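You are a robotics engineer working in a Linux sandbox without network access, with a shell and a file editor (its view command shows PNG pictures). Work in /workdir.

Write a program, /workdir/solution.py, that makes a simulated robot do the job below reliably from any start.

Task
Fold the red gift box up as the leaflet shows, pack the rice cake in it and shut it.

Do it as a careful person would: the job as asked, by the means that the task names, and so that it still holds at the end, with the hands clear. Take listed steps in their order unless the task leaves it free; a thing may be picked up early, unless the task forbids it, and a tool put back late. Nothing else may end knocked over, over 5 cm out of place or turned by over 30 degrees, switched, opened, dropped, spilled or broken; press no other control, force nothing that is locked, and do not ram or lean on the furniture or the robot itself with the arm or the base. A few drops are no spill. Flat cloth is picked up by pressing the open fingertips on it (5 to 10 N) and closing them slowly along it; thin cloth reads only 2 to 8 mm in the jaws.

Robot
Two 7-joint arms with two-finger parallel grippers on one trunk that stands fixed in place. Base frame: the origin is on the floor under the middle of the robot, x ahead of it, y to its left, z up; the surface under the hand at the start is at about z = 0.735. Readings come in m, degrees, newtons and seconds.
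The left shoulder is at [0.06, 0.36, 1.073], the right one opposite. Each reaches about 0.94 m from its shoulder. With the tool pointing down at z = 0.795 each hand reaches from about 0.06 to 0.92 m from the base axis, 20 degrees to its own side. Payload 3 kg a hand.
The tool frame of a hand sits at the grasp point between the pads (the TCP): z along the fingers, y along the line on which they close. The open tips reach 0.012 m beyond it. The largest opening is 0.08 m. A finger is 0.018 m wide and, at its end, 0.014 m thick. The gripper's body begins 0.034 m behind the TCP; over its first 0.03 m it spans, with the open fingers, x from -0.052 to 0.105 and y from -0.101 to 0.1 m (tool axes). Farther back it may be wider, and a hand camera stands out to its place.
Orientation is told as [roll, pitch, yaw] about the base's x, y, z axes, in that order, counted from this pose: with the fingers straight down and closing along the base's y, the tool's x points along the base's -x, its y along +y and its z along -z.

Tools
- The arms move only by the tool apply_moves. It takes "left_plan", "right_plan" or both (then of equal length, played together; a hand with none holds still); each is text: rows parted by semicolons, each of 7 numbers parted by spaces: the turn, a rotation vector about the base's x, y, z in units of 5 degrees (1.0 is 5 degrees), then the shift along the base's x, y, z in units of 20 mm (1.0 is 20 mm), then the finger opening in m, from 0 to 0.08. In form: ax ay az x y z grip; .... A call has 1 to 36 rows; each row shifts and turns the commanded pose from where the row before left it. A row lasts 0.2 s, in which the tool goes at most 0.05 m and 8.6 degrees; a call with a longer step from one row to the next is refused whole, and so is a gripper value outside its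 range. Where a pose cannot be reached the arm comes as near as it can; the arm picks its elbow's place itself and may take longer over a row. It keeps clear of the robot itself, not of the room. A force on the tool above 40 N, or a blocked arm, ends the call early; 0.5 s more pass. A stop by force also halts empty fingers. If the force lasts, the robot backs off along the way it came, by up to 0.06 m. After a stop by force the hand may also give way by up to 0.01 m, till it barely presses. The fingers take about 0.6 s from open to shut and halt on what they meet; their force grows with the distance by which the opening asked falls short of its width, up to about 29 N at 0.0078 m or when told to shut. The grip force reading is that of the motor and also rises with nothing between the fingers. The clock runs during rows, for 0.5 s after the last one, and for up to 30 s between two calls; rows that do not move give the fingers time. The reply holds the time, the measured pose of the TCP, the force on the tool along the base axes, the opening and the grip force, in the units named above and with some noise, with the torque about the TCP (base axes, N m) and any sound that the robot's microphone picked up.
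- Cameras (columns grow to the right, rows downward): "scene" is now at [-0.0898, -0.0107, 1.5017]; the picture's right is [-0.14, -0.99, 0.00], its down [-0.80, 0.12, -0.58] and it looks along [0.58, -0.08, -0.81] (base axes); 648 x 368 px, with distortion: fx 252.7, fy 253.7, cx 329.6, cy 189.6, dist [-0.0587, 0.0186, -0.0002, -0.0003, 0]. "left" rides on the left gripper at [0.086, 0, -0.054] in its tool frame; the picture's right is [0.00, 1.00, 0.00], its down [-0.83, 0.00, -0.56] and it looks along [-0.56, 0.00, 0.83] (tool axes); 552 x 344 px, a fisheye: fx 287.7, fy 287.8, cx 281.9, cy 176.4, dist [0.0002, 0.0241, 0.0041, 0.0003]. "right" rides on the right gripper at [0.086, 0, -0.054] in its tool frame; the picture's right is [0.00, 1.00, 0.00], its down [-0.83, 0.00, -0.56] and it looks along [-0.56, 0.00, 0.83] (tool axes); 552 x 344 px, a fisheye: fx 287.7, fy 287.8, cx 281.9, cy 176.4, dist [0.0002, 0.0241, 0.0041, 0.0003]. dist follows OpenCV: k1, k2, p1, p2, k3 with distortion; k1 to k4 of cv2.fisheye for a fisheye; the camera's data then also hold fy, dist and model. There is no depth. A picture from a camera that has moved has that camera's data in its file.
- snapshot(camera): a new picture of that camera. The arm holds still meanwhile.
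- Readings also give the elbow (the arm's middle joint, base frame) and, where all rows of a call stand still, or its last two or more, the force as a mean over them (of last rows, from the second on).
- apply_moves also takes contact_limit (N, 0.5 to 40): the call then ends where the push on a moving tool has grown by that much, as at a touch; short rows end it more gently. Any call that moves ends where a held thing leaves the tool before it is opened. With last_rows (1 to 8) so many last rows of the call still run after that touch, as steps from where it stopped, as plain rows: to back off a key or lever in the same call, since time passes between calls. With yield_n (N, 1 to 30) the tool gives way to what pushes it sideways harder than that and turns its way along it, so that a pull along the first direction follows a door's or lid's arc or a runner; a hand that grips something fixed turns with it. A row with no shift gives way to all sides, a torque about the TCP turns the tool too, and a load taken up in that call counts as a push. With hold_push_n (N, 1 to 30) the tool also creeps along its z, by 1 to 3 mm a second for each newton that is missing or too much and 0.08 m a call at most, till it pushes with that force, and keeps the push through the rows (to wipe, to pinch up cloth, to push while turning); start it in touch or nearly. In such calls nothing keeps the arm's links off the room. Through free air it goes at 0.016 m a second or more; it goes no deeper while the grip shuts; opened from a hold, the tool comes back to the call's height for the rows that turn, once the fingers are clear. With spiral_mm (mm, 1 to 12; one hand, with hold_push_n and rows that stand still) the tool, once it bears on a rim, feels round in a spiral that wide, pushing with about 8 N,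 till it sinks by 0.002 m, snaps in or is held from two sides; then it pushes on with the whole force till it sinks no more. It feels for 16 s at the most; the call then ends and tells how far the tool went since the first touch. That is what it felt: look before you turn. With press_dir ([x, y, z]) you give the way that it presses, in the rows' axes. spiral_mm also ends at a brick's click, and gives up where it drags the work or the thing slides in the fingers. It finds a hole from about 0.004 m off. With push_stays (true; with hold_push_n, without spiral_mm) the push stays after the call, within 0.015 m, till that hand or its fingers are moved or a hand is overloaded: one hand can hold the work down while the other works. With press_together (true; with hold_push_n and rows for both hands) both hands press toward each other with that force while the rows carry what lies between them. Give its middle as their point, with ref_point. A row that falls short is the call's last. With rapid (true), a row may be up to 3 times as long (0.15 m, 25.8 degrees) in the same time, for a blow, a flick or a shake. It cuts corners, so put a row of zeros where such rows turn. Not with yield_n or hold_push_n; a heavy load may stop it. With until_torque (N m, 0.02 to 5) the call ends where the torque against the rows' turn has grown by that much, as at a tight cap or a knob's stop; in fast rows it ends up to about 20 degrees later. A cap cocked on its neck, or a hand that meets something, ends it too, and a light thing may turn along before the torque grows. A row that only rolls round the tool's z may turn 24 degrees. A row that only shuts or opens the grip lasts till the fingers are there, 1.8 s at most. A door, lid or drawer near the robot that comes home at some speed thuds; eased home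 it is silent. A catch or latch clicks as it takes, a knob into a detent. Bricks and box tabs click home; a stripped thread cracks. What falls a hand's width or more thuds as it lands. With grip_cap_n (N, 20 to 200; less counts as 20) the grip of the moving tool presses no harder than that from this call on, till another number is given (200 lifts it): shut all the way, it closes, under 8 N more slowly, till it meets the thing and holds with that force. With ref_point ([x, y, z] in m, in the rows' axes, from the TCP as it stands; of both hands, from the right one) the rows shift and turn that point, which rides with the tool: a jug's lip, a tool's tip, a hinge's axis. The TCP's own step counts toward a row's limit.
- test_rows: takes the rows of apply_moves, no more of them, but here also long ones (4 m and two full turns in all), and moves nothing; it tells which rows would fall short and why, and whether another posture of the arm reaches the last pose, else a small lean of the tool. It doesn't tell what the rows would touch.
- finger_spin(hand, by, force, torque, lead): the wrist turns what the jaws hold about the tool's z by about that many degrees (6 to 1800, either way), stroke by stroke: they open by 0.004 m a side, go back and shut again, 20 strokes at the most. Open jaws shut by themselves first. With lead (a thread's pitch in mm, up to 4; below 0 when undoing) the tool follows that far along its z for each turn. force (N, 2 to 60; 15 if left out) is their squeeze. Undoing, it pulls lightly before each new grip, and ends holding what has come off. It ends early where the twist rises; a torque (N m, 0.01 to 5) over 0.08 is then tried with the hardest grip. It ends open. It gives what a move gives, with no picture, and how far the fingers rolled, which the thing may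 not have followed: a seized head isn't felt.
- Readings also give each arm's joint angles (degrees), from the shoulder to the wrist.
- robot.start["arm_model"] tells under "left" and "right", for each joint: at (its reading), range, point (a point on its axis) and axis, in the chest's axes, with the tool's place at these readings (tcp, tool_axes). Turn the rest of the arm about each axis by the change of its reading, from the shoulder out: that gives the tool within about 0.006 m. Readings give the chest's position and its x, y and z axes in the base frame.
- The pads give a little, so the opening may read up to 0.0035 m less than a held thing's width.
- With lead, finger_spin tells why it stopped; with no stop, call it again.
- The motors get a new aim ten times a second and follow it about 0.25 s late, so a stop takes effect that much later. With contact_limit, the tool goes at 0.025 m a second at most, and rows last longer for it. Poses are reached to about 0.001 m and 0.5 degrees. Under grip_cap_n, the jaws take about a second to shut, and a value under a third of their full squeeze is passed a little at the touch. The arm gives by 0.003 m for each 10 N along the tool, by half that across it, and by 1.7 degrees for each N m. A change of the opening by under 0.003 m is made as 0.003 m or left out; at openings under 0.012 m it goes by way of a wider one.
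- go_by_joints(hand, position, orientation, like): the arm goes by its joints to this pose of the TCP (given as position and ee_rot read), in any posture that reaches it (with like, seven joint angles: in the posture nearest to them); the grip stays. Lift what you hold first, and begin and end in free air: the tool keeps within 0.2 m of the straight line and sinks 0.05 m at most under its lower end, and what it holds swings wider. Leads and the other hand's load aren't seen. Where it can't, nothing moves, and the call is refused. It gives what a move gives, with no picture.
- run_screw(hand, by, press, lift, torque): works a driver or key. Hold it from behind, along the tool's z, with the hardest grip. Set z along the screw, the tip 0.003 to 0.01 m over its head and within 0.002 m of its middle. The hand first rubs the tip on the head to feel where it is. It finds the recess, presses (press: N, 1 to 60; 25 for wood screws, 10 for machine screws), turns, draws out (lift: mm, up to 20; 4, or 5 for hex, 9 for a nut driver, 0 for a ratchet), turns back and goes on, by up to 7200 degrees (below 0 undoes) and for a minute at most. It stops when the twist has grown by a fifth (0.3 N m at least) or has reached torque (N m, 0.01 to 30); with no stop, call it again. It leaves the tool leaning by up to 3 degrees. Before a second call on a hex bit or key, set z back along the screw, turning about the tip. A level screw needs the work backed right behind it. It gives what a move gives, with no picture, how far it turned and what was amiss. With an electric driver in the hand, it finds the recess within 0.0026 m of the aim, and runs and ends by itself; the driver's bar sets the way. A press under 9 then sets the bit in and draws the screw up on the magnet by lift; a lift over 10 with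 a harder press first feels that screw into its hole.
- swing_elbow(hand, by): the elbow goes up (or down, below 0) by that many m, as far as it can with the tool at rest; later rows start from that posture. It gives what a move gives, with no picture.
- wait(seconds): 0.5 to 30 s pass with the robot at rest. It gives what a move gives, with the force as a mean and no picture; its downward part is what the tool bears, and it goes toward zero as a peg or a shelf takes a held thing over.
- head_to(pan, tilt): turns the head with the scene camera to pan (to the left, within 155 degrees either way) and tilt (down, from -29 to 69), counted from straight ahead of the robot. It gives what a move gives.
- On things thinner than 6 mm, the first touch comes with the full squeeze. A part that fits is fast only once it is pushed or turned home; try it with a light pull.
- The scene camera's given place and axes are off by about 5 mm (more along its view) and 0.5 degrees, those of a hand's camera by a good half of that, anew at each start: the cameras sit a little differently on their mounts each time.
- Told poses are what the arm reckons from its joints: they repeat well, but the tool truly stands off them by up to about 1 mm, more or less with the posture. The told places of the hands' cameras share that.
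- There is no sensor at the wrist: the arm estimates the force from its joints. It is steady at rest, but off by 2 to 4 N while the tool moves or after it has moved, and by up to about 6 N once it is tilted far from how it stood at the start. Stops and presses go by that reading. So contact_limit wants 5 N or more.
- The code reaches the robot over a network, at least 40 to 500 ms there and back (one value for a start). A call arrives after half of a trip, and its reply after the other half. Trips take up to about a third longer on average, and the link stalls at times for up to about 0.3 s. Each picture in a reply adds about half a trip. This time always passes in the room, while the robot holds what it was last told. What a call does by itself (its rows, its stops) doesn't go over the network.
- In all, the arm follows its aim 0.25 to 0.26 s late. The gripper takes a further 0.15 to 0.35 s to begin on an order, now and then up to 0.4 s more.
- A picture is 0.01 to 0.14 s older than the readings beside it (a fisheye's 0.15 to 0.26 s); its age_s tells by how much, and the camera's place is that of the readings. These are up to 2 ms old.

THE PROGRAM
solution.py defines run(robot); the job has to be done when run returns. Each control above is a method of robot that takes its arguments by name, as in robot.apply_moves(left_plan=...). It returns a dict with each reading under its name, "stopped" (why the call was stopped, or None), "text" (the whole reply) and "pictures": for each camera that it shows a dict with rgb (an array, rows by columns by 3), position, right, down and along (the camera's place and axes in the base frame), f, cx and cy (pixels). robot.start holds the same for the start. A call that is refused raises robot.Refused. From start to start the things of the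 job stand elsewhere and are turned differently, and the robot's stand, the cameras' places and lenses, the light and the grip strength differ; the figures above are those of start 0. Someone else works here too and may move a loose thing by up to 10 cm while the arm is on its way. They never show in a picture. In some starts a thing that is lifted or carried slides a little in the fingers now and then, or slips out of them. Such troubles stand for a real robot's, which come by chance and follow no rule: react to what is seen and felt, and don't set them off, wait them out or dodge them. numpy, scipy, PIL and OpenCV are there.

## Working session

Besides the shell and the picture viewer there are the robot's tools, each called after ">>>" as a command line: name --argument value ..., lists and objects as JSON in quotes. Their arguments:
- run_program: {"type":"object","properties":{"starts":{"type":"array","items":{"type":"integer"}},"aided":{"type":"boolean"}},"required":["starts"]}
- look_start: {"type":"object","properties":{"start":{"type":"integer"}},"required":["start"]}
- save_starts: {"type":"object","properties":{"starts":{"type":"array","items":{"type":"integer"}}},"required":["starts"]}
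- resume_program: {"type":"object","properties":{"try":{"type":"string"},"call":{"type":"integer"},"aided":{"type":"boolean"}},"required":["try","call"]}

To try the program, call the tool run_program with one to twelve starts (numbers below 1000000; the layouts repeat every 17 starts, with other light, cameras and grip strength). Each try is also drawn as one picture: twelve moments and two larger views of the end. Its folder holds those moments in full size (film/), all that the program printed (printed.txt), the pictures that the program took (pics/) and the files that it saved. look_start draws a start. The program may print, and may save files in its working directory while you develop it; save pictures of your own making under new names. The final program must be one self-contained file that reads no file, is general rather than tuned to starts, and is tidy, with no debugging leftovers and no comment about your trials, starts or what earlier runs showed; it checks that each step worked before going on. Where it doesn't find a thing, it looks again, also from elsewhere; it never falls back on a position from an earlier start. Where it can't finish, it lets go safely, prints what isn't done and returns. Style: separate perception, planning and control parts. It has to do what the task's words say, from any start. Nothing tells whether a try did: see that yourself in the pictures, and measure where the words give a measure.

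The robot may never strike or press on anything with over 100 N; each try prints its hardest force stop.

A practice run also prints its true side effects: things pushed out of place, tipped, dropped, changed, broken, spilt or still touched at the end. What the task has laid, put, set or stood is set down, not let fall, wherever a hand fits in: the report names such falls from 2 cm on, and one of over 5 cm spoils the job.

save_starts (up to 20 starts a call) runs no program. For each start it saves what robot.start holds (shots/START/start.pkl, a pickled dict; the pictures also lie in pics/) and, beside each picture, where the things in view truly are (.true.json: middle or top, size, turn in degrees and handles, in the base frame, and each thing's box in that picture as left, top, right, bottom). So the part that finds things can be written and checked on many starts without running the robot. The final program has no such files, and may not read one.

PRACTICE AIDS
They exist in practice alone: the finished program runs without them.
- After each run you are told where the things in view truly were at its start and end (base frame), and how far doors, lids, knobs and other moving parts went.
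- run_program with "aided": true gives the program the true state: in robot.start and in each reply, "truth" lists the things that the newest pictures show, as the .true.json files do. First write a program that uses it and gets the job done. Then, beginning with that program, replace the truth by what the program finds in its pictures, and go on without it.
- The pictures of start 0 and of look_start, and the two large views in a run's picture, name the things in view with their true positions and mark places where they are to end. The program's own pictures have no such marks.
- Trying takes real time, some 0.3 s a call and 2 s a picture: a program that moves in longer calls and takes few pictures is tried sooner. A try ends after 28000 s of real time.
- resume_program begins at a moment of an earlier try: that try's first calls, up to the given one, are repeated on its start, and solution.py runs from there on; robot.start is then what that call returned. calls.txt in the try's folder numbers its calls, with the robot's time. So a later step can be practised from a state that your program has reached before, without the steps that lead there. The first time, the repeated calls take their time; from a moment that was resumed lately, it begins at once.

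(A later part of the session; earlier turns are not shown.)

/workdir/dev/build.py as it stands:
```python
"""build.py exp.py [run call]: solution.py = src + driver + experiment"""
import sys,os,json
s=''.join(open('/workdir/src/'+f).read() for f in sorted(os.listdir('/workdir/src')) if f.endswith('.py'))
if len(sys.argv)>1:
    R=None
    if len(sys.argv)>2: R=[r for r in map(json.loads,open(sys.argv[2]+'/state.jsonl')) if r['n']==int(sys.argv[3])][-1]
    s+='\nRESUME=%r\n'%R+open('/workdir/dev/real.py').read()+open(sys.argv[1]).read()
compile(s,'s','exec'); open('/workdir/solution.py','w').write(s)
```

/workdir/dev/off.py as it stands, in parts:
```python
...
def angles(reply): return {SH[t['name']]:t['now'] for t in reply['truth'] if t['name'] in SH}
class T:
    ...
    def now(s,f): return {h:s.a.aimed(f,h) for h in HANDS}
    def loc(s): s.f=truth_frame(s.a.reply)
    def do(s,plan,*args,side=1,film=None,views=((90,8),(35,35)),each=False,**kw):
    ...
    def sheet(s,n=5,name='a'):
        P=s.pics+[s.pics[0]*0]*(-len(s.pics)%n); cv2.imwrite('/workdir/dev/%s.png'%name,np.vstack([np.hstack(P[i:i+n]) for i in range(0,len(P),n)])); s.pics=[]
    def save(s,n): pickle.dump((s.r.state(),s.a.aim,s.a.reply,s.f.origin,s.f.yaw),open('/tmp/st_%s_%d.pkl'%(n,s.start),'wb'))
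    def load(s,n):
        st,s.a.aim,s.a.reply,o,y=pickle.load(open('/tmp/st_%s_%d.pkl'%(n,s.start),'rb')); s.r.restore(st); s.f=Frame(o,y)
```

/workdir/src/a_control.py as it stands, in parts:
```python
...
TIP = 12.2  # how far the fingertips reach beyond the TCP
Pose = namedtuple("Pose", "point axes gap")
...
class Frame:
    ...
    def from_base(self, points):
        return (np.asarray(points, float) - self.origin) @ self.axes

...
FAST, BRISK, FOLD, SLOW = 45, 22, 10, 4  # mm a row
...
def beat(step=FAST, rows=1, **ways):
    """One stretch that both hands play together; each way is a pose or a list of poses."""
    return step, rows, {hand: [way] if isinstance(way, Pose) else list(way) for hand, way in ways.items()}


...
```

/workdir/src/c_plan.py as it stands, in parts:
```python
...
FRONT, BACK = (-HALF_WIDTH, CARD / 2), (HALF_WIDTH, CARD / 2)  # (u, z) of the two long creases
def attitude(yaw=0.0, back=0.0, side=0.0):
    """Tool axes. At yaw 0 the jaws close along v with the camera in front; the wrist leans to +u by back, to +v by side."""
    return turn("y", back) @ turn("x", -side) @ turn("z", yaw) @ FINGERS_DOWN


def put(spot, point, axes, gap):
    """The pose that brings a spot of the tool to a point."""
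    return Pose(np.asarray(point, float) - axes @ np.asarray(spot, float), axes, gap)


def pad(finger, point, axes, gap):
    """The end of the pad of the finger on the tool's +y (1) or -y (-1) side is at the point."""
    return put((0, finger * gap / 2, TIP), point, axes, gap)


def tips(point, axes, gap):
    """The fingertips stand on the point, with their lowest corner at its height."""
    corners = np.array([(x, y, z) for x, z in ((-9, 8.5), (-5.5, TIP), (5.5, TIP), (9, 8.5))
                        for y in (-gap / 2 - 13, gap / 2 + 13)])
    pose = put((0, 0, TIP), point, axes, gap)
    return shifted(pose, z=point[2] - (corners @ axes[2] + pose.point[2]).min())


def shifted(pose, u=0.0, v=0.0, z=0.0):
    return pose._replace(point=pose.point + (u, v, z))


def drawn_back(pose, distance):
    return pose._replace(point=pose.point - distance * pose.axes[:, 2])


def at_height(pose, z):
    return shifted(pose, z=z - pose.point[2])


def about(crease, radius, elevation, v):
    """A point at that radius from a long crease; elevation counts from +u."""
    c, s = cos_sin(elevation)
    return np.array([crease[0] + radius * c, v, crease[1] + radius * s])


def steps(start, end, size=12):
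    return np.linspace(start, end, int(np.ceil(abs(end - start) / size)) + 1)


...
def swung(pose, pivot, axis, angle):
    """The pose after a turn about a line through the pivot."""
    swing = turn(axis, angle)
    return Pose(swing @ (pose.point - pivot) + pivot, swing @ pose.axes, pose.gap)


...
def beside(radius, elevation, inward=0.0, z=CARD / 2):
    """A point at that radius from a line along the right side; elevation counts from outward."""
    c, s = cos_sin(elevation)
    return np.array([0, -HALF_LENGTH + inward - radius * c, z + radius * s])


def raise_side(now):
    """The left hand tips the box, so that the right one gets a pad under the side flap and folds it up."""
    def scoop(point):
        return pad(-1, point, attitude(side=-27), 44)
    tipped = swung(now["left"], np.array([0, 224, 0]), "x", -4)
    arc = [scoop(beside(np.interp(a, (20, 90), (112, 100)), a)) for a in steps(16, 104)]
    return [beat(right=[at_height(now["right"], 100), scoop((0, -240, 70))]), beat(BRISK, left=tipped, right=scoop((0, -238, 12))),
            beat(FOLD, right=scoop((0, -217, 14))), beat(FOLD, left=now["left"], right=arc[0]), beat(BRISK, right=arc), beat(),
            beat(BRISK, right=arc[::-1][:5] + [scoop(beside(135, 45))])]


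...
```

View /workdir/dev/a.png

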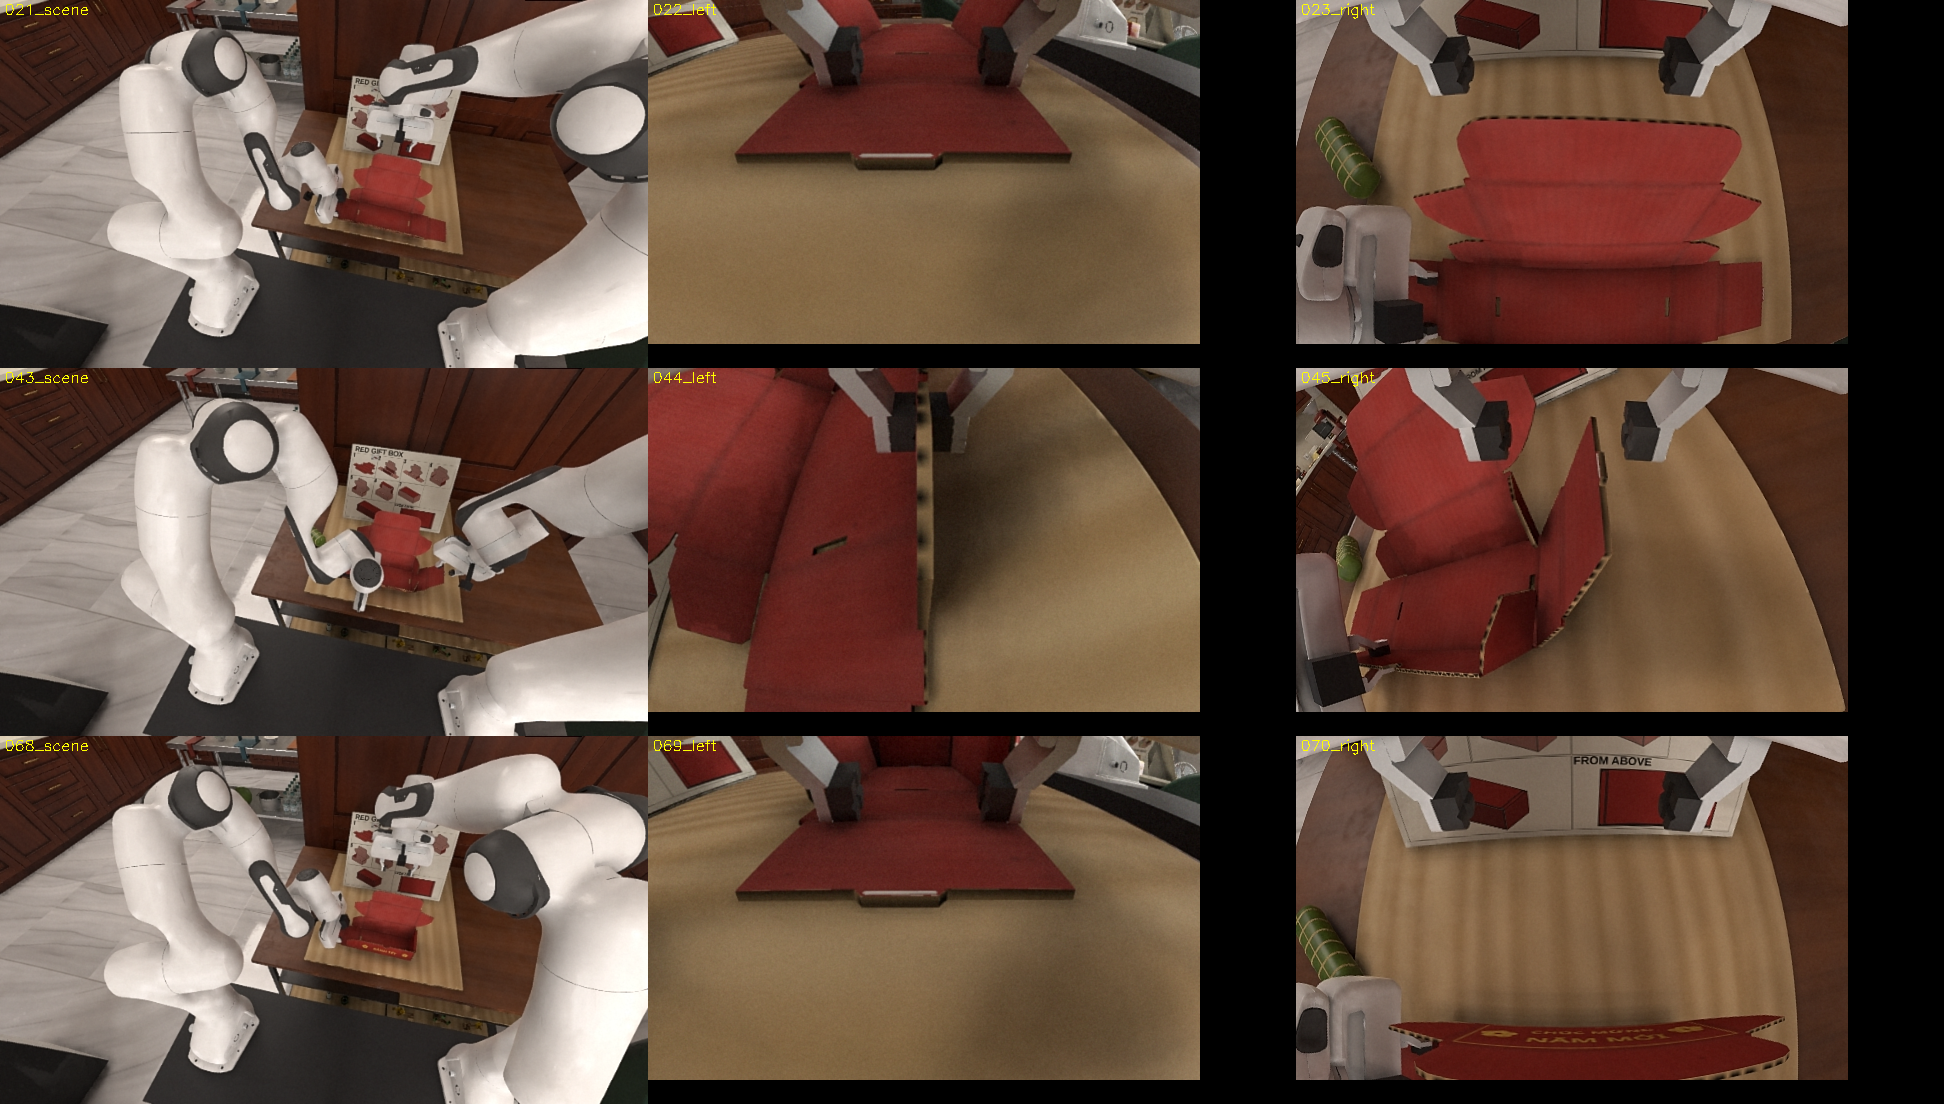

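```bash
cd /workdir && cp src/c_plan.py dev/c_plan_old.py && python3 - <<'E'
s=open('src/c_plan.py').read()
s=s[:s.index('def raise_side(now)')]
s+='''def raise_side(now, pivot, tilt):
    """The left hand tips the box about a line at v = pivot, so that the right one gets a pad under the side flap and folds it up."""
    def scoop(point):
        return pad(-1, point, attitude(side=-27), 44)
    tipped = swung(now["left"], np.array([0, pivot, 0]), "x", -tilt)
    arc = [scoop(beside(np.interp(a, (20, 90), (112, 100)), a)) for a in steps(16, 104)]
    return [beat(right=[at_height(now["right"], 100), scoop((0, -240, 70))]), beat(BRISK, left=tipped, right=scoop((0, -238, 12))),
            beat(FOLD, right=scoop((0, -217, 14))), beat(FOLD, left=now["left"], right=arc[0]), beat(BRISK, right=arc), beat(),
            beat(BRISK, right=arc[::-1][:5] + [scoop(beside(135, 45))])]


def let_go_front(now):
    opened = now["left"]._replace(gap=30)
    return [beat(left=opened), beat(left=[drawn_back(opened, 50), tips((-20, 230, 170), attitude(-45), 40)])]


def take_lid(now, wall):
    """The left hand pinches the left edge of the lid, which stands in line with the back wall."""
    grip = Pose(about(BACK, 129, wall, 80), attitude(90, back=90 - wall, side=50), 50)
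    return [beat(left=[at_height(now["left"], 190), drawn_back(grip, 70)]), beat(BRISK, left=grip), beat(left=grip._replace(gap=0))]


def swing_lid(now, angle):
    return [beat(FOLD, left=[swung(now["left"], about(BACK, 0, 0, 0), "y", -a) for a in steps(0, angle)[1:]])]


def let_go_lid(now):
    opened = now["left"]._replace(gap=40)
    return [beat(left=opened), beat(left=drawn_back(opened, 70))]


def palm(u, v, z, lean):
    """The inner edge of the right palm is at the point, with shut jaws in line with u."""
    return put((-20, 0, -34), (u, v, z), attitude(90, side=-lean), 0)


def bar_side(now):
    """The palm lays the side flap over while the fingers right the front wall; the wall top then locks both ears."""
    return [beat(right=[at_height(now["right"], 130), palm(-108, -232, 110, 12)]), beat(BRISK, right=palm(-108, -228, 62, 12)),
            beat(BRISK, right=[palm(-108, -180, 70, 12), palm(-108, -135, 85, 12), palm(-108, -100, 92, 12)]),
            beat(FOLD, right=palm(-108, -84, 90, 12)), beat(FOLD, right=palm(-62, -82, 89, 12)), beat(FOLD, right=palm(-69, -72, 72, 6)),
            beat(SLOW, right=[palm(-71, -68, 62, 0), palm(-71, -64, 56, 0)]), beat()]


def lift_bar(now):
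    return [beat(FOLD, right=shifted(now["right"], u=-6)), beat(BRISK, right=[palm(-80, -90, 100, 10), palm(-100, -170, 130, 10)])]


ROLL_U = -15


def side_jaws(inward, z, side, gap):
    return put((0, 0, TIP), beside(0, 0, inward, z) + (ROLL_U, 0, 0), attitude(side=side), gap)


def side_pusher(point, gap=52):
    return put((0, gap / 2 + 13, TIP), point + (ROLL_U, 0, 0), attitude(side=-15), gap)


def roll_over(start):
    return [side_pusher(beside(np.interp(a, (90, 180), (44, 52)), a, 3.4, 62)) for a in steps(start, 180, 20)]


def roll_side(now):
    """The back of the inner finger rolls the flap over the ears, until the jaws stand astride the double wall."""
    rise = [side_pusher(beside(104, a)) for a in steps(26, 88)]
    return [beat(right=[shifted(rise[0], v=-35, z=90), shifted(rise[0], v=-30)]), beat(BRISK, right=rise), beat(FOLD, right=roll_over(100)),
            beat(FOLD, right=[side_jaws(17, 38, -10, 52), side_jaws(14, 22, 0, 52)])]


def latch_side():
    """The jaws bring the tab over its slot without clamping it, and the palm presses it home."""
    return [beat(FOLD, right=side_jaws(3.4, 21, 0, 24), rows=3), beat(right=side_jaws(3.4, 21, 0, 8.5)),
            beat(3, right=side_jaws(3.4, 13, 0, 8.5)), beat(), beat(right=side_jaws(3.4, 17, 0, 8.5))]


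def leave_side(now):
    opened = now["right"]._replace(gap=30)
    return [beat(right=opened), beat(right=at_height(opened, 120))]
'''
open('src/c_plan.py','w').write(s)
E
cat > dev/o1.py <<'E'
exec(open('/workdir/dev/off.py').read())
t=T(int(sys.argv[1]))
V=((0,25),(-90,12))
t.load('sides2'); t.do(swing_lid,30,side=-1); t.loc()
t.do(bar_side,side=-1); t.loc()
t.do(let_go_lid,side=-1)
t.do(roll_side); t.do(latch_side); t.do(leave_side)
t.do(take_lid,82,side=-1); t.do(lift_bar,side=-1,film=1,views=V); t.loc(); t.save('half')
t.do(roll_side,side=-1,each=True,film=2,views=V); t.do(latch_side,side=-1,film=1,views=V); t.save('body'); t.sheet(5)
E
time python3 dev/o1.py 1
```

```text
swing_lid t=87 d[-8.  1.] y-0.4 t1 | F=60 B=81 Lid=8 lfe=61 lbe=73 lw=-4 lo=39 rfe=67 rbe=69 ro=33 | Lid/Rtip+=30 Lid/Rtip-=29 Rtip+/rw=6 Rtip-/rw=6 lbe/lo=1 rbe/ro=2
bar_side t=94 d[ 7. -2.] y-0.1 t0 | F=85 B=87 Lid=3 lfe=90 lbe=90 lw=-4 lo=91 lt=87 rfe=69 rbe=73 ro=23 | F/Lshank+=9 F/Ltip+=3 Lbody/li=9 Lbody/lt=10 Lid/Rtip+=32 Lid/Rtip-=30 Rtip+/rw=6 Rtip-/rw=6 lbe/lo=4 lfe/lo=5 rbe/ro=4 rfe/ro=4
let_go_lid t=96 d[ 0. -0.] y0.0 t0 | F=84 B=82 lfe=90 lbe=90 lw=-4 lo=90 lt=87 li=3 rfe=71 rbe=67 ro=26 | F/Lshank+=3 Lbody/li=9 Lbody/lt=10 Lid/Rtip+=31 Lid/Rtip-=29 Rtip+/rw=2 Rtip-/rw=2 lbe/lo=3 lbe/lt=2 lfe/lo=2 rbe/ro=3 rfe/ro=3
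roll_side t=103 d[ 2. -0.] y0.2 t0 | F=83 B=79 lfe=89 lbe=89 lw=-4 lo=90 lt=87 li=4 rfe=89 rbe=89 ro=90 rt=90 ri=49 | !arms=13 F/Lshank+=3 Lbody/li=10 Lbody/lt=11 Rshank+/ri=12 Rtip+/ri=4 lbe/lo=1 lbe/lt=8 lfe/lo=1 rbe/ro=2 rbe/rt=23 rfe/ro=2 rfe/rt=1
latch_side t=106 d[ 2. -0.] y0.1 t0 | F=83 B=79 lfe=89 lbe=89 lw=-4 lo=89 lt=87 li=4 rfe=89 rbe=89 ro=90 rt=90 ri=91 | F/Lshank+=2 Lbody/li=8 Lbody/lt=11 Rbody/rt=6 Rtip+/ri=5 Rtip-/ro=8 lbe/lo=1 lbe/lt=7 lfe/lo=1 rbe/ri=4 rbe/ro=3 rbe/rt=23 rfe/ri=4 rfe/ro=2 rfe/rt=1
leave_side t=108 d[ 2. -0.] y0.1 t0 | F=83 B=79 lfe=89 lbe=89 lw=-4 lo=89 lt=87 li=4 rfe=89 rbe=89 ro=90 rt=90 ri=90 | F/Lshank+=1 Lbody/li=8 Lbody/lt=11 lbe/lo=1 lbe/lt=6 lfe/lo=1 rbe/ro=1 rbe/rt=10 rfe/ro=1 rfe/rt=1
take_lid t=113 d[ 0. -1.] y-1.1 t0 | F=83 B=79 Lid=3 lfe=89 lbe=89 lw=-4 lo=89 lt=88 li=4 rfe=89 rbe=89 ro=89 rt=90 ri=90 | F/Lshank+=3 Lbody/li=8 Lbody/lt=11 Lid/Rtip+=32 Lid/Rtip-=28 Rtip+/rw=1 Rtip-/rw=5 lbe/lo=1 lbe/lt=5 lfe/lo=1 rbe/ro=1 rbe/rt=9 rfe/ro=1 rfe/rt=1
lift_bar t=115 d[-2. -3.] y0.1 t0 | F=81 B=80 lfe=78 lbe=77 lw=-4 lo=48 lt=46 rfe=89 rbe=89 ro=89 rt=90 ri=90 | F/Lshank+=1 Lbody/li=10 Lbody/lt=12 Lid/Rtip+=31 Lid/Rtip-=29 Rtip+/rw=6 Rtip-/rw=7 lbe/lo=1 lbe/lt=4 lfe/lo=1 lfe/lt=1 rbe/ro=1 rbe/rt=7 rfe/ro=1 rfe/rt=4
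roll_side.0 t=119 d[-0.  0.] y0.0 t0 | F=79 B=80 lfe=76 lbe=76 lw=-4 lo=47 lt=45 rfe=89 rbe=89 ro=89 rt=89 ri=90 | Lid/Rtip+=26 Lid/Rtip-=26 Rtip+/rw=6 Rtip-/rw=6 lbe/lo=0 lfe/lo=0 rbe/ro=1 rbe/rt=6 rfe/ro=1 rfe/rt=7
roll_side.1 t=121 d[-0. -0.] y0.0 t0 | F=79 B=80 lfe=80 lbe=81 lw=-4 lo=60 lt=54 li=3 rfe=89 rbe=89 ro=89 rt=89 ri=90 | Lid/Rtip+=26 Lid/Rtip-=26 Ltip-/li=1 Rtip+/rw=6 Rtip-/rw=6 lbe/lo=1 lfe/lo=1 rbe/ro=1 rbe/rt=5 rfe/ro=1 rfe/rt=8
roll_side.2 t=123 d[-0. -0.] y0.0 t0 | F=78 B=80 lfe=87 lbe=87 lw=-4 lo=82 lt=87 li=14 rfe=89 rbe=89 ro=89 rt=89 ri=90 | Lid/Rtip+=26 Lid/Rtip-=26 Ltip+/lo=1 Ltip-/li=3 Rtip+/rw=6 Rtip-/rw=6 lbe/li=1 lbe/lo=1 lfe/li=2 lfe/lo=1 rbe/ro=1 rbe/rt=5 rfe/ro=1 rfe/rt=10
roll_side.3 t=125 d[-0.  0.] y0.0 t0 | F=78 B=80 lfe=88 lbe=88 lw=-4 lo=88 lt=84 li=56 rfe=89 rbe=89 ro=89 rt=89 ri=90 | Lid/Rtip+=26 Lid/Rtip-=26 Ltip-/li=5 Rtip+/rw=6 Rtip-/rw=5 lbe/li=5 lbe/lo=1 lfe/li=8 lfe/lo=1 lfe/lt=1 rbe/ro=1 rbe/rt=5 rfe/ro=1 rfe/rt=10
latch_side t=127 d[ 1. -0.] y-0.1 t0 | F=78 B=80 lfe=89 lbe=89 lw=-4 lo=90 lt=90 li=91 rfe=89 rbe=89 ro=89 rt=89 ri=90 | Lbody/lt=8 Lid/Rtip+=30 Lid/Rtip-=30 Ltip+/lo=4 Ltip-/li=4 Rtip+/rw=6 Rtip-/rw=6 lbe/li=3 lbe/lo=2 lbe/lt=6 lfe/li=3 lfe/lo=2 lfe/lt=26 rbe/ro=1 rbe/rt=5 rfe/ro=1 rfe/rt=10
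real	0m5.964s
user	0m5.898s
sys	0m0.104s
```

View /workdir/dev/a.png

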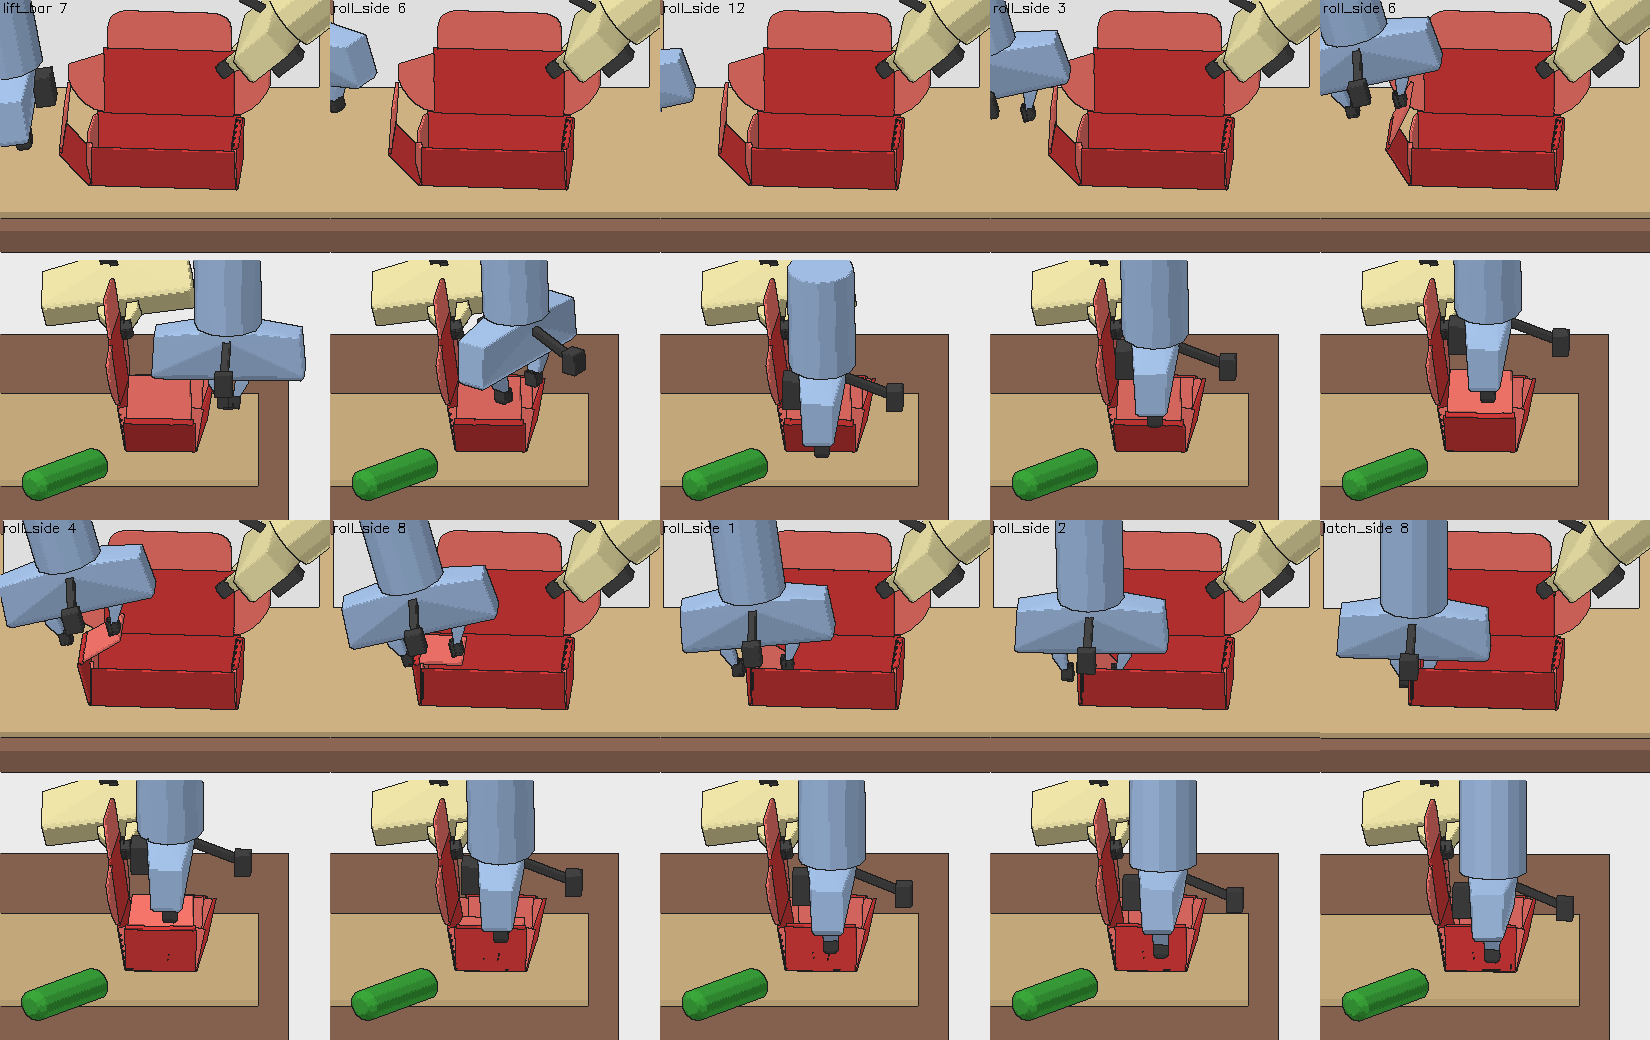

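```bash
cd /workdir && cat >> dev/off.py <<'E'
    def snap(s,*c): pass
E
cat > dev/r5.py <<'E'
def hold_side(now):
    return [beat(right=now['right']._replace(gap=0))]
def lid_back(now,wall,angle):
    return [beat(FOLD,left=[swung(now['left'],about(BACK,59,wall,0),'y',a) for a in steps(0,angle)[1:]])]
def script(t):
    t.do(slide_forward,40); t.loc(); t.snap('left','right')
    t.do(ease_back_crease); t.do(fold_front_wall); t.loc(); t.snap('left','right'); t.do(fold_back_wall); t.loc(); t.snap('right')
    t.do(take_front_wall,62,70); t.loc()
    t.do(carry,np.clip(430-t.f0.origin[0],-10,40)-t.f0.from_base(t.f.origin)[0],0,0); t.loc(); t.snap('left','right')
    t.do(fold_ear,1,62,45); t.do(fold_ear,-1,62,35); t.do(raise_side,224,4); t.loc(); t.snap('right')
    t.do(take_lid,58,side=-1); t.snap('right'); t.do(let_go_front); t.loc(); t.snap()
    t.do(fold_ear,1,60,45,side=-1); t.do(fold_ear,-1,62,35,side=-1); t.do(raise_side,98,5.5,side=-1)
    t.do(swing_lid,30,side=-1); t.loc(); t.snap()
    t.do(bar_side,side=-1,each=[4,5]); t.loc(); t.snap()
    t.do(let_go_lid,side=-1)
    t.do(roll_side,each=[3]); t.do(latch_side); t.do(leave_side); t.snap()
    t.do(take_lid,82,side=-1); t.do(lift_bar,side=-1); t.loc(); t.snap()
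    t.do(roll_side,side=-1,each=[3]); t.do(latch_side,side=-1); t.snap(); t.save('body')
    t.do(hold_side,side=-1); t.do(lid_back,82,25,side=-1); t.do(lid_back,82,25,side=-1); t.snap('scene')
E
cat > dev/go.py <<'E'
exec(open('/workdir/dev/off.py').read())
exec(open(sys.argv[1]).read())
for s in sys.argv[2:]:
    t=T(int(s),verbose=len(sys.argv)==3); script(t)
    if not t.verbose: print(s,' '.join('%s=%.0f'%kv for kv in angles(t.a.reply).items()),{k:v for k,v in t.flags.items() if v})
E
(python3 dev/go.py dev/r5.py 1 6 > /tmp/a.txt &) ; python3 dev/go.py dev/r5.py 16 2; sleep 3; cat /tmp/a.txt
```

```text
16 F=78 B=78 Lid=-45 T=-0 lfe=89 lbe=89 lw=-2 lo=90 lt=77 li=5 rfe=89 rbe=89 rw=-0 ro=89 rt=89 ri=90 {'fold_front_wall1': '!arms=3', 'fold_ear1': '!arms=-1', 'roll_side1': '!arms=15', 'roll_side-1': ' TROUBLE stopped in row 1: force on the tool passed its limit (left hand)', 'latch_side-1': ' TROUBLE stopped in row 2: force on the tool passed its limit (left hand)'}
2 F=78 B=78 Lid=-45 T=-0 lfe=89 lbe=89 lw=-2 lo=90 lt=77 li=5 rfe=89 rbe=89 rw=-0 ro=89 rt=89 ri=90 {'fold_front_wall1': '!arms=-18', 'fold_back_wall1': '!q5l=1', 'take_front_wall1': '!q4l=1 !q6l=1 !reachl=7', 'roll_side-1': ' TROUBLE stopped in row 1: force on the tool passed its limit (left hand)', 'latch_side-1': ' TROUBLE stopped in row 2: force on the tool passed its limit (left hand)'}
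1 F=78 B=78 Lid=-46 T=-0 lfe=89 lbe=89 lw=-2 lo=90 lt=77 li=5 rfe=89 rbe=89 rw=-0 ro=89 rt=89 ri=90 {'fold_front_wall1': '!arms=-3', 'fold_ear1': '!arms=7', 'roll_side1': '!arms=13', 'roll_side-1': ' TROUBLE stopped in row 1: force on the tool passed its limit (left hand)', 'latch_side-1': ' TROUBLE stopped in row 2: force on the tool passed its limit (left hand)'}
6 F=78 B=78 Lid=-45 T=-0 lfe=89 lbe=89 lw=-2 lo=90 lt=77 li=5 rfe=89 rbe=89 rw=-0 ro=89 rt=89 ri=90 {'fold_front_wall1': '!arms=8', 'fold_ear1': '!arms=-3', 'roll_side1': '!arms=-1', 'latch_side1': '!arms=3', 'leave_side1': '!arms=4', 'roll_side-1': ' TROUBLE stopped in row 1: force on the tool passed its limit (left hand)', 'latch_side-1': ' TROUBLE stopped in row 2: force on the tool passed its limit (left hand)'}
```

```bash
cd /workdir && sed -i "s/t.do(lift_bar,side=-1); t.loc(); t.snap()/t.do(lift_bar,side=-1); t.loc(); t.snap(); t.save('half')/" dev/r5.py && python3 dev/go.py dev/r5.py 1 | tail -9 | cut -c1-420; cat > dev/o1.py <<'E'
exec(open('/workdir/dev/off.py').read())
t=T(int(sys.argv[1]))
V=((0,3),)
t.load('half')
t.do(roll_side,side=-1,each=True,film=4,views=V); t.sheet(4)
E
python3 dev/o1.py 1 >/dev/null
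```

```text
lift_bar t=123 d[-2. -3.] y0.1 t0 | F=81 B=80 lfe=77 lbe=77 lo=48 lt=47 rfe=89 rbe=89 ro=89 rt=90 ri=90 | F/Lshank+=1 Lbody/li=10 Lbody/lt=11 Lid/Rtip+=32 Lid/Rtip-=29 Rtip+/rw=6 Rtip-/rw=7 lbe/lo=1 lbe/lt=4 lfe/lo=1 lfe/lt=0 rbe/ro=1 rbe/rt=7 rfe/ro=1 rfe/rt=4
roll_side.0 t=127 d[0. 0.] y0.0 t0 | F=79 B=80 lfe=76 lbe=76 lo=47 lt=46 rfe=89 rbe=89 ro=89 rt=89 ri=90 | Lid/Rtip+=26 Lid/Rtip-=26 Rtip+/rw=6 Rtip-/rw=6 lbe/lo=0 lfe/lo=1 rbe/ro=1 rbe/rt=6 rfe/ro=1 rfe/rt=7
roll_side.1 t=129 d[ 0. -0.] y0.0 t0 | F=79 B=80 lfe=80 lbe=81 lo=60 lt=55 li=3 rfe=89 rbe=89 ro=89 rt=89 ri=90 | Lid/Rtip+=26 Lid/Rtip-=26 Ltip-/li=1 Rtip+/rw=6 Rtip-/rw=6 lbe/lo=1 lfe/lo=1 rbe/ro=1 rbe/rt=6 rfe/ro=1 rfe/rt=9
roll_side.2 t=131 d[-0. -0.] y0.0 t0 | F=78 B=80 lfe=86 lbe=87 lo=80 lt=80 li=10 rfe=89 rbe=89 ro=89 rt=89 ri=90 | Lid/Rtip+=27 Lid/Rtip-=26 Ltip+/lo=37 Ltip-/li=2 Rtip+/rw=6 Rtip-/rw=6 lbe/lo=1 lfe/lo=1 rbe/ro=1 rbe/rt=6 rfe/ro=1 rfe/rt=10
roll_side.3 t=132 d[ 0. -0.] y0.1 t0 | F=78 B=80 lfe=86 lbe=87 lo=80 lt=80 li=10 rfe=89 rbe=89 ro=89 rt=89 ri=90 | Lid/Rtip+=26 Lid/Rtip-=26 Ltip+/lo=39 Ltip-/li=2 Rtip+/rw=6 Rtip-/rw=5 lbe/lo=1 lfe/lo=1 rbe/ro=1 rbe/rt=5 rfe/ro=1 rfe/rt=10 TROUBLE stopped in row 1: force on the tool passed its limit (left hand)
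latch_side t=133 d[-0. -0.] y0.1 t0 | F=78 B=80 lfe=89 lbe=89 lo=88 lt=79 li=8 rfe=89 rbe=89 ro=89 rt=89 ri=90 | Lid/Rtip+=26 Lid/Rtip-=27 Ltip+/lo=35 Ltip-/li=6 Rtip+/rw=6 Rtip-/rw=5 lbe/lo=1 lbe/lt=1 lfe/lo=1 lfe/lt=3 rbe/ro=1 rbe/rt=5 rfe/ro=1 rfe/rt=11 TROUBLE stopped in row 2: force on the tool passed its limit (left hand)
hold_side t=134 d[ 0. -1.] y0.2 t0 | F=78 B=80 lfe=89 lbe=89 lo=90 lt=77 li=5 rfe=89 rbe=89 ro=89 rt=89 ri=90 | Lid/Rtip+=28 Lid/Rtip-=28 Ltip+/li=3 Ltip+/lt=5 Ltip-/li=7 Rtip+/rw=6 Rtip-/rw=5 lbe/lo=1 lbe/lt=2 lfe/lo=1 lfe/lt=4 rbe/ro=1 rbe/rt=5 rfe/ro=1 rfe/rt=11
lid_back t=136 d[-0. -1.] y0.2 t0 | F=78 B=79 Lid=-21 lfe=89 lbe=89 lo=89 lt=77 li=5 rfe=89 rbe=89 ro=89 rt=89 ri=90 | Lid/Rtip+=30 Lid/Rtip-=30 Ltip+/li=3 Ltip+/lt=1 Ltip-/li=4 Rtip+/rw=6 Rtip-/rw=5 lbe/lo=1 lbe/lt=1 lfe/lo=1 lfe/lt=2 rbe/ri=0 rbe/ro=1 rbe/rt=8 rfe/ro=1 rfe/rt=11
lid_back t=138 d[-1. -1.] y-0.1 t0 | F=78 B=78 Lid=-46 lfe=89 lbe=89 lo=90 lt=77 li=5 rfe=89 rbe=89 ro=89 rt=89 ri=90 | Lid/Rtip+=30 Lid/Rtip-=31 Ltip+/li=3 Ltip+/lt=1 Ltip-/li=4 Rtip+/rw=3 Rtip-/rw=2 lbe/lo=1 lbe/lt=2 lfe/lo=1 lfe/lt=2 rbe/ri=0 rbe/ro=1 rbe/rt=10 rfe/ri=0 rfe/ro=1 rfe/rt=11Traceback (most recent call last):
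  File "/workdir/dev/o1.py", line 5, in <module>
    t.do(roll_side,side=-1,each=True,film=4,views=V); t.sheet(4)
    ~~~~^^^^^^^^^^^^^^^^^^^^^^^^^^^^^^^^^^^^^^^^^^^^
  File "<string>", line 35, in do
IndexError: list index out of range
```

View /workdir/dev/a.png

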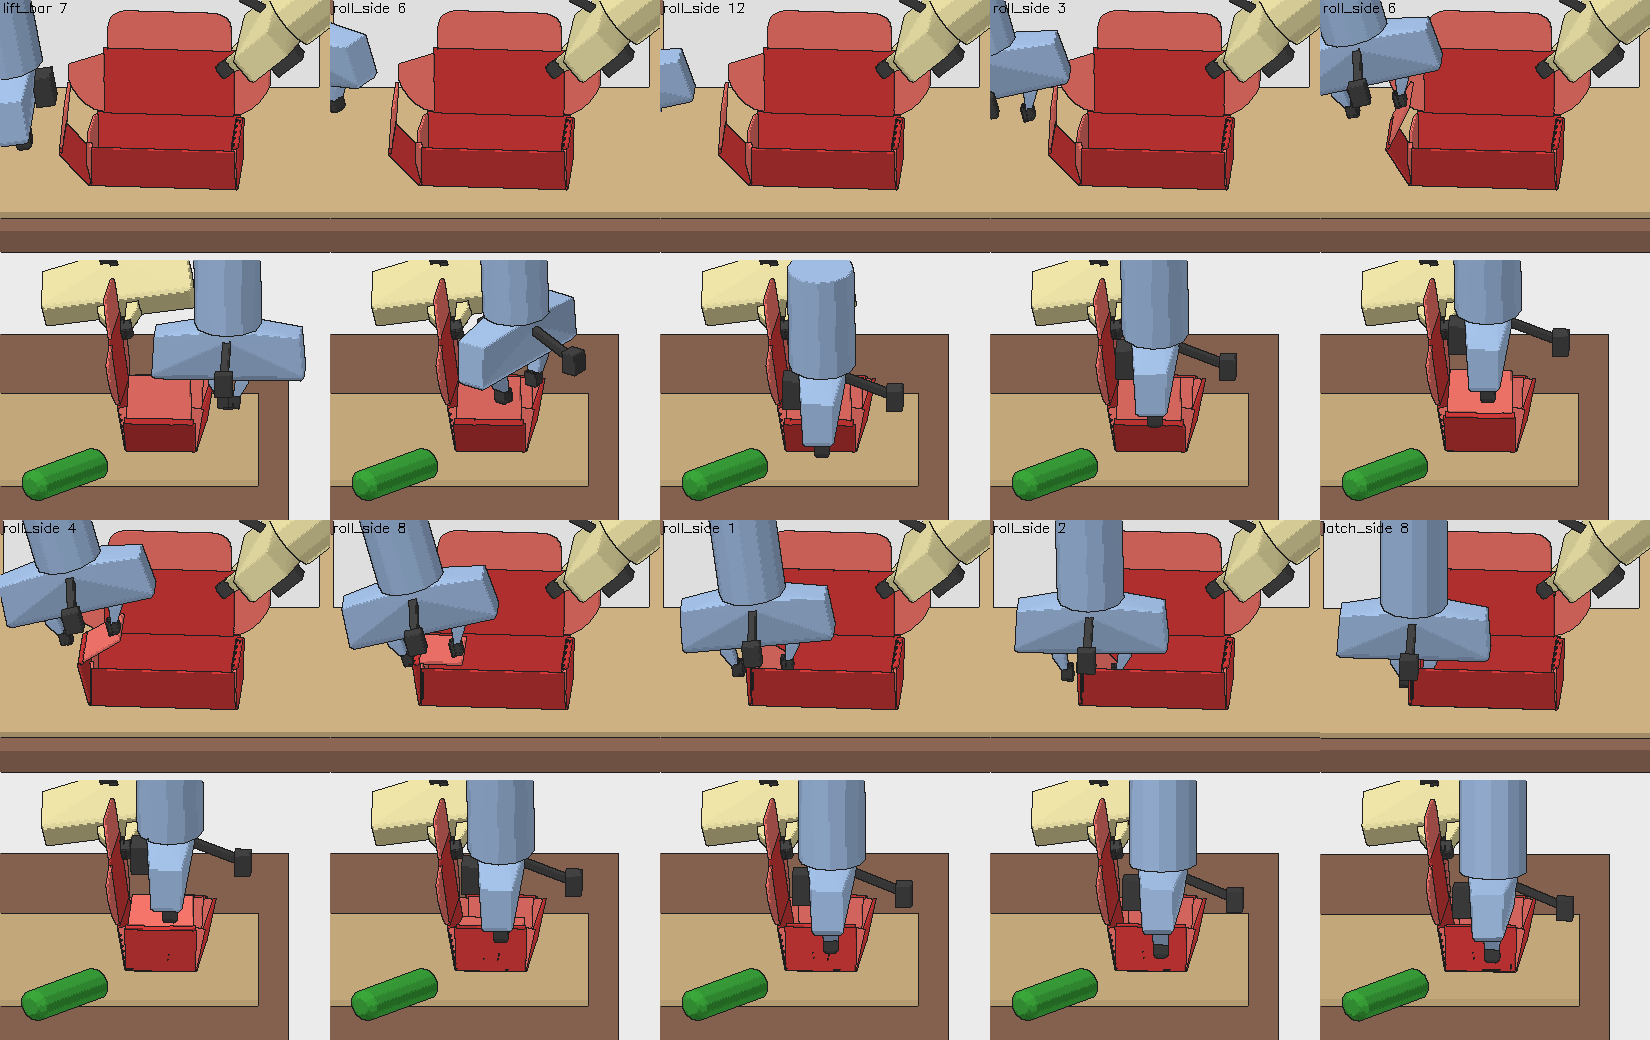

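```bash
cd /workdir && python3 - <<'E'
s=open('src/c_plan.py').read()
a=s.index('def side_pusher'); b=s.index('def latch_side')
s=s[:a]+'''def roll_side(now):
    """The back of the inner finger rolls the flap over the ears, until the jaws stand astride the double wall."""
    def pusher(point):
        return put((0, 32 + 13, TIP), point + (ROLL_U, 0, 0), attitude(side=-15), 64)
    rise = [pusher(beside(104, a)) for a in steps(26, 88)]
    over = [pusher(beside(np.interp(a, (90, 180), (44, 50)), a, 3.4, 62)) for a in steps(100, 180, 20)]
    return [beat(right=[shifted(rise[0], v=-30, z=90), shifted(rise[0], v=-25)]), beat(BRISK, right=rise), beat(FOLD, right=over),
            beat(right=side_jaws(15, 47, -13, 48), rows=3), beat(FOLD, right=[side_jaws(17, 38, -10, 48), side_jaws(14, 22, 0, 48)])]


'''+s[b:]
open('src/c_plan.py','w').write(s)
E
sed -i 's/each=\[3\]/each=[4]/g' dev/r5.py; python3 dev/go.py dev/r5.py 1 | grep -E "roll|latch" | cut -c1-420
```

```text
roll_side.0 t=105 d[ 1. -1.] y-0.0 t0 | F=84 B=80 lfe=89 lbe=89 lo=90 lt=87 li=3 rfe=75 rbe=70 ro=34 | F/Lshank+=3 Lbody/li=9 Lbody/lt=11 lbe/lo=1 lbe/lt=5 lfe/lo=1 rbe/ro=0 rfe/ro=2
roll_side.1 t=107 d[ 1. -0.] y0.0 t0 | F=84 B=79 lfe=89 lbe=89 lo=90 lt=87 li=3 rfe=88 rbe=87 ro=84 rt=7 ri=5 | F/Lshank+=3 Lbody/li=9 Lbody/lt=11 Rshank+/ri=7 Rtip+/ri=1 lbe/lo=1 lbe/lt=7 lfe/lo=1 rbe/ro=2 rfe/ro=2
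roll_side.2 t=110 d[ 2. -0.] y0.2 t0 | F=83 B=78 lfe=89 lbe=89 lo=89 lt=87 li=4 rfe=89 rbe=89 ro=90 rt=81 ri=13 | F/Lshank+=2 Lbody/li=8 Lbody/lt=11 Rtip+/ri=4 lbe/lo=1 lbe/lt=7 lfe/lo=1 rbe/ro=2 rbe/rt=5 rfe/ro=2
roll_side.3 t=111 d[ 2. -0.] y0.2 t0 | F=83 B=78 lfe=89 lbe=89 lo=89 lt=87 li=4 rfe=88 rbe=88 ro=86 rt=87 ri=20 | F/Lshank+=2 Lbody/li=8 Lbody/lt=11 Rtip+/ri=4 lbe/lo=1 lbe/lt=7 lfe/lo=1 rbe/ri=5 rbe/ro=1 rbe/rt=3 rfe/ro=1
roll_side.4 t=113 d[ 2. -0.] y0.2 t0 | F=83 B=78 lfe=89 lbe=89 lo=89 lt=87 li=4 rfe=89 rbe=88 ro=88 rt=86 ri=55 | !arms=13 F/Lshank+=2 Lbody/li=8 Lbody/lt=11 Rtip+/ri=4 lbe/lo=1 lbe/lt=7 lfe/lo=1 rbe/ri=7 rbe/ro=2 rbe/rt=3 rfe/ri=1 rfe/ro=1
latch_side t=115 d[ 2. -0.] y0.1 t0 | F=83 B=78 lfe=89 lbe=89 lo=89 lt=87 li=4 rfe=89 rbe=89 ro=90 rt=90 ri=91 | F/Lshank+=2 Lbody/li=9 Lbody/lt=11 Rbody/rt=6 Rtip+/ri=6 Rtip-/ro=8 lbe/lo=1 lbe/lt=7 lfe/lo=1 rbe/ri=4 rbe/ro=4 rbe/rt=26 rfe/ri=4 rfe/ro=2 rfe/rt=2
roll_side.0 t=128 d[ 0. -0.] y-0.0 t0 | F=79 B=80 lfe=76 lbe=76 lo=47 lt=46 rfe=89 rbe=89 ro=89 rt=89 ri=90 | Lid/Rtip+=32 Lid/Rtip-=32 Rtip+/rw=1 Rtip-/rw=1 lbe/lo=0 lfe/lo=1 rbe/ro=1 rbe/rt=6 rfe/ro=1 rfe/rt=7
roll_side.1 t=130 d[ 0. -0.] y0.0 t0 | F=79 B=80 lfe=80 lbe=81 lo=60 lt=55 li=3 rfe=89 rbe=89 ro=89 rt=89 ri=90 | Lid/Rtip+=32 Lid/Rtip-=32 Ltip-/li=1 lbe/lo=1 lfe/lo=1 rbe/ro=1 rbe/rt=6 rfe/ro=1 rfe/rt=9
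roll_side.2 t=133 d[-0. -0.] y0.0 t0 | F=78 B=80 lfe=86 lbe=87 lo=80 lt=87 li=16 rfe=89 rbe=89 ro=89 rt=89 ri=90 | Lid/Rtip+=32 Lid/Rtip-=32 Ltip-/li=4 lbe/li=2 lbe/lo=1 lfe/li=4 lfe/lo=1 rbe/ro=1 rbe/rt=6 rfe/ro=1 rfe/rt=10
roll_side.3 t=134 d[-0. -0.] y0.0 t0 | F=78 B=80 lfe=87 lbe=87 lo=81 lt=79 li=32 rfe=89 rbe=89 ro=89 rt=89 ri=90 | Lid/Rtip+=32 Lid/Rtip-=32 Ltip-/li=6 lbe/li=4 lbe/lo=1 lfe/li=8 lfe/lo=1 rbe/ro=1 rbe/rt=5 rfe/ro=1 rfe/rt=10
roll_side.4 t=136 d[0. 0.] y0.0 t0 | F=78 B=80 lfe=88 lbe=88 lo=88 lt=85 li=57 rfe=89 rbe=89 ro=89 rt=89 ri=90 | Lid/Rtip+=32 Lid/Rtip-=32 Ltip-/li=6 lbe/li=6 lbe/lo=1 lbe/lt=0 lfe/li=10 lfe/lo=2 lfe/lt=2 rbe/ro=1 rbe/rt=5 rfe/ro=1 rfe/rt=10
latch_side t=138 d[ 1. -0.] y-0.0 t0 | F=78 B=80 lfe=89 lbe=89 lo=89 lt=90 li=91 rfe=89 rbe=89 ro=89 rt=89 ri=90 | Lbody/lt=6 Lid/Rtip+=32 Lid/Rtip-=32 Ltip+/lo=4 Ltip-/li=4 Rtip+/rw=0 Rtip-/rw=0 lbe/li=3 lbe/lo=2 lbe/lt=6 lfe/li=3 lfe/lo=2 lfe/lt=13 rbe/ro=1 rbe/rt=5 rfe/ro=1 rfe/rt=10
```

```bash
cd /workdir && python3 dev/build.py dev/r5.py
```

```text
(no output)
```

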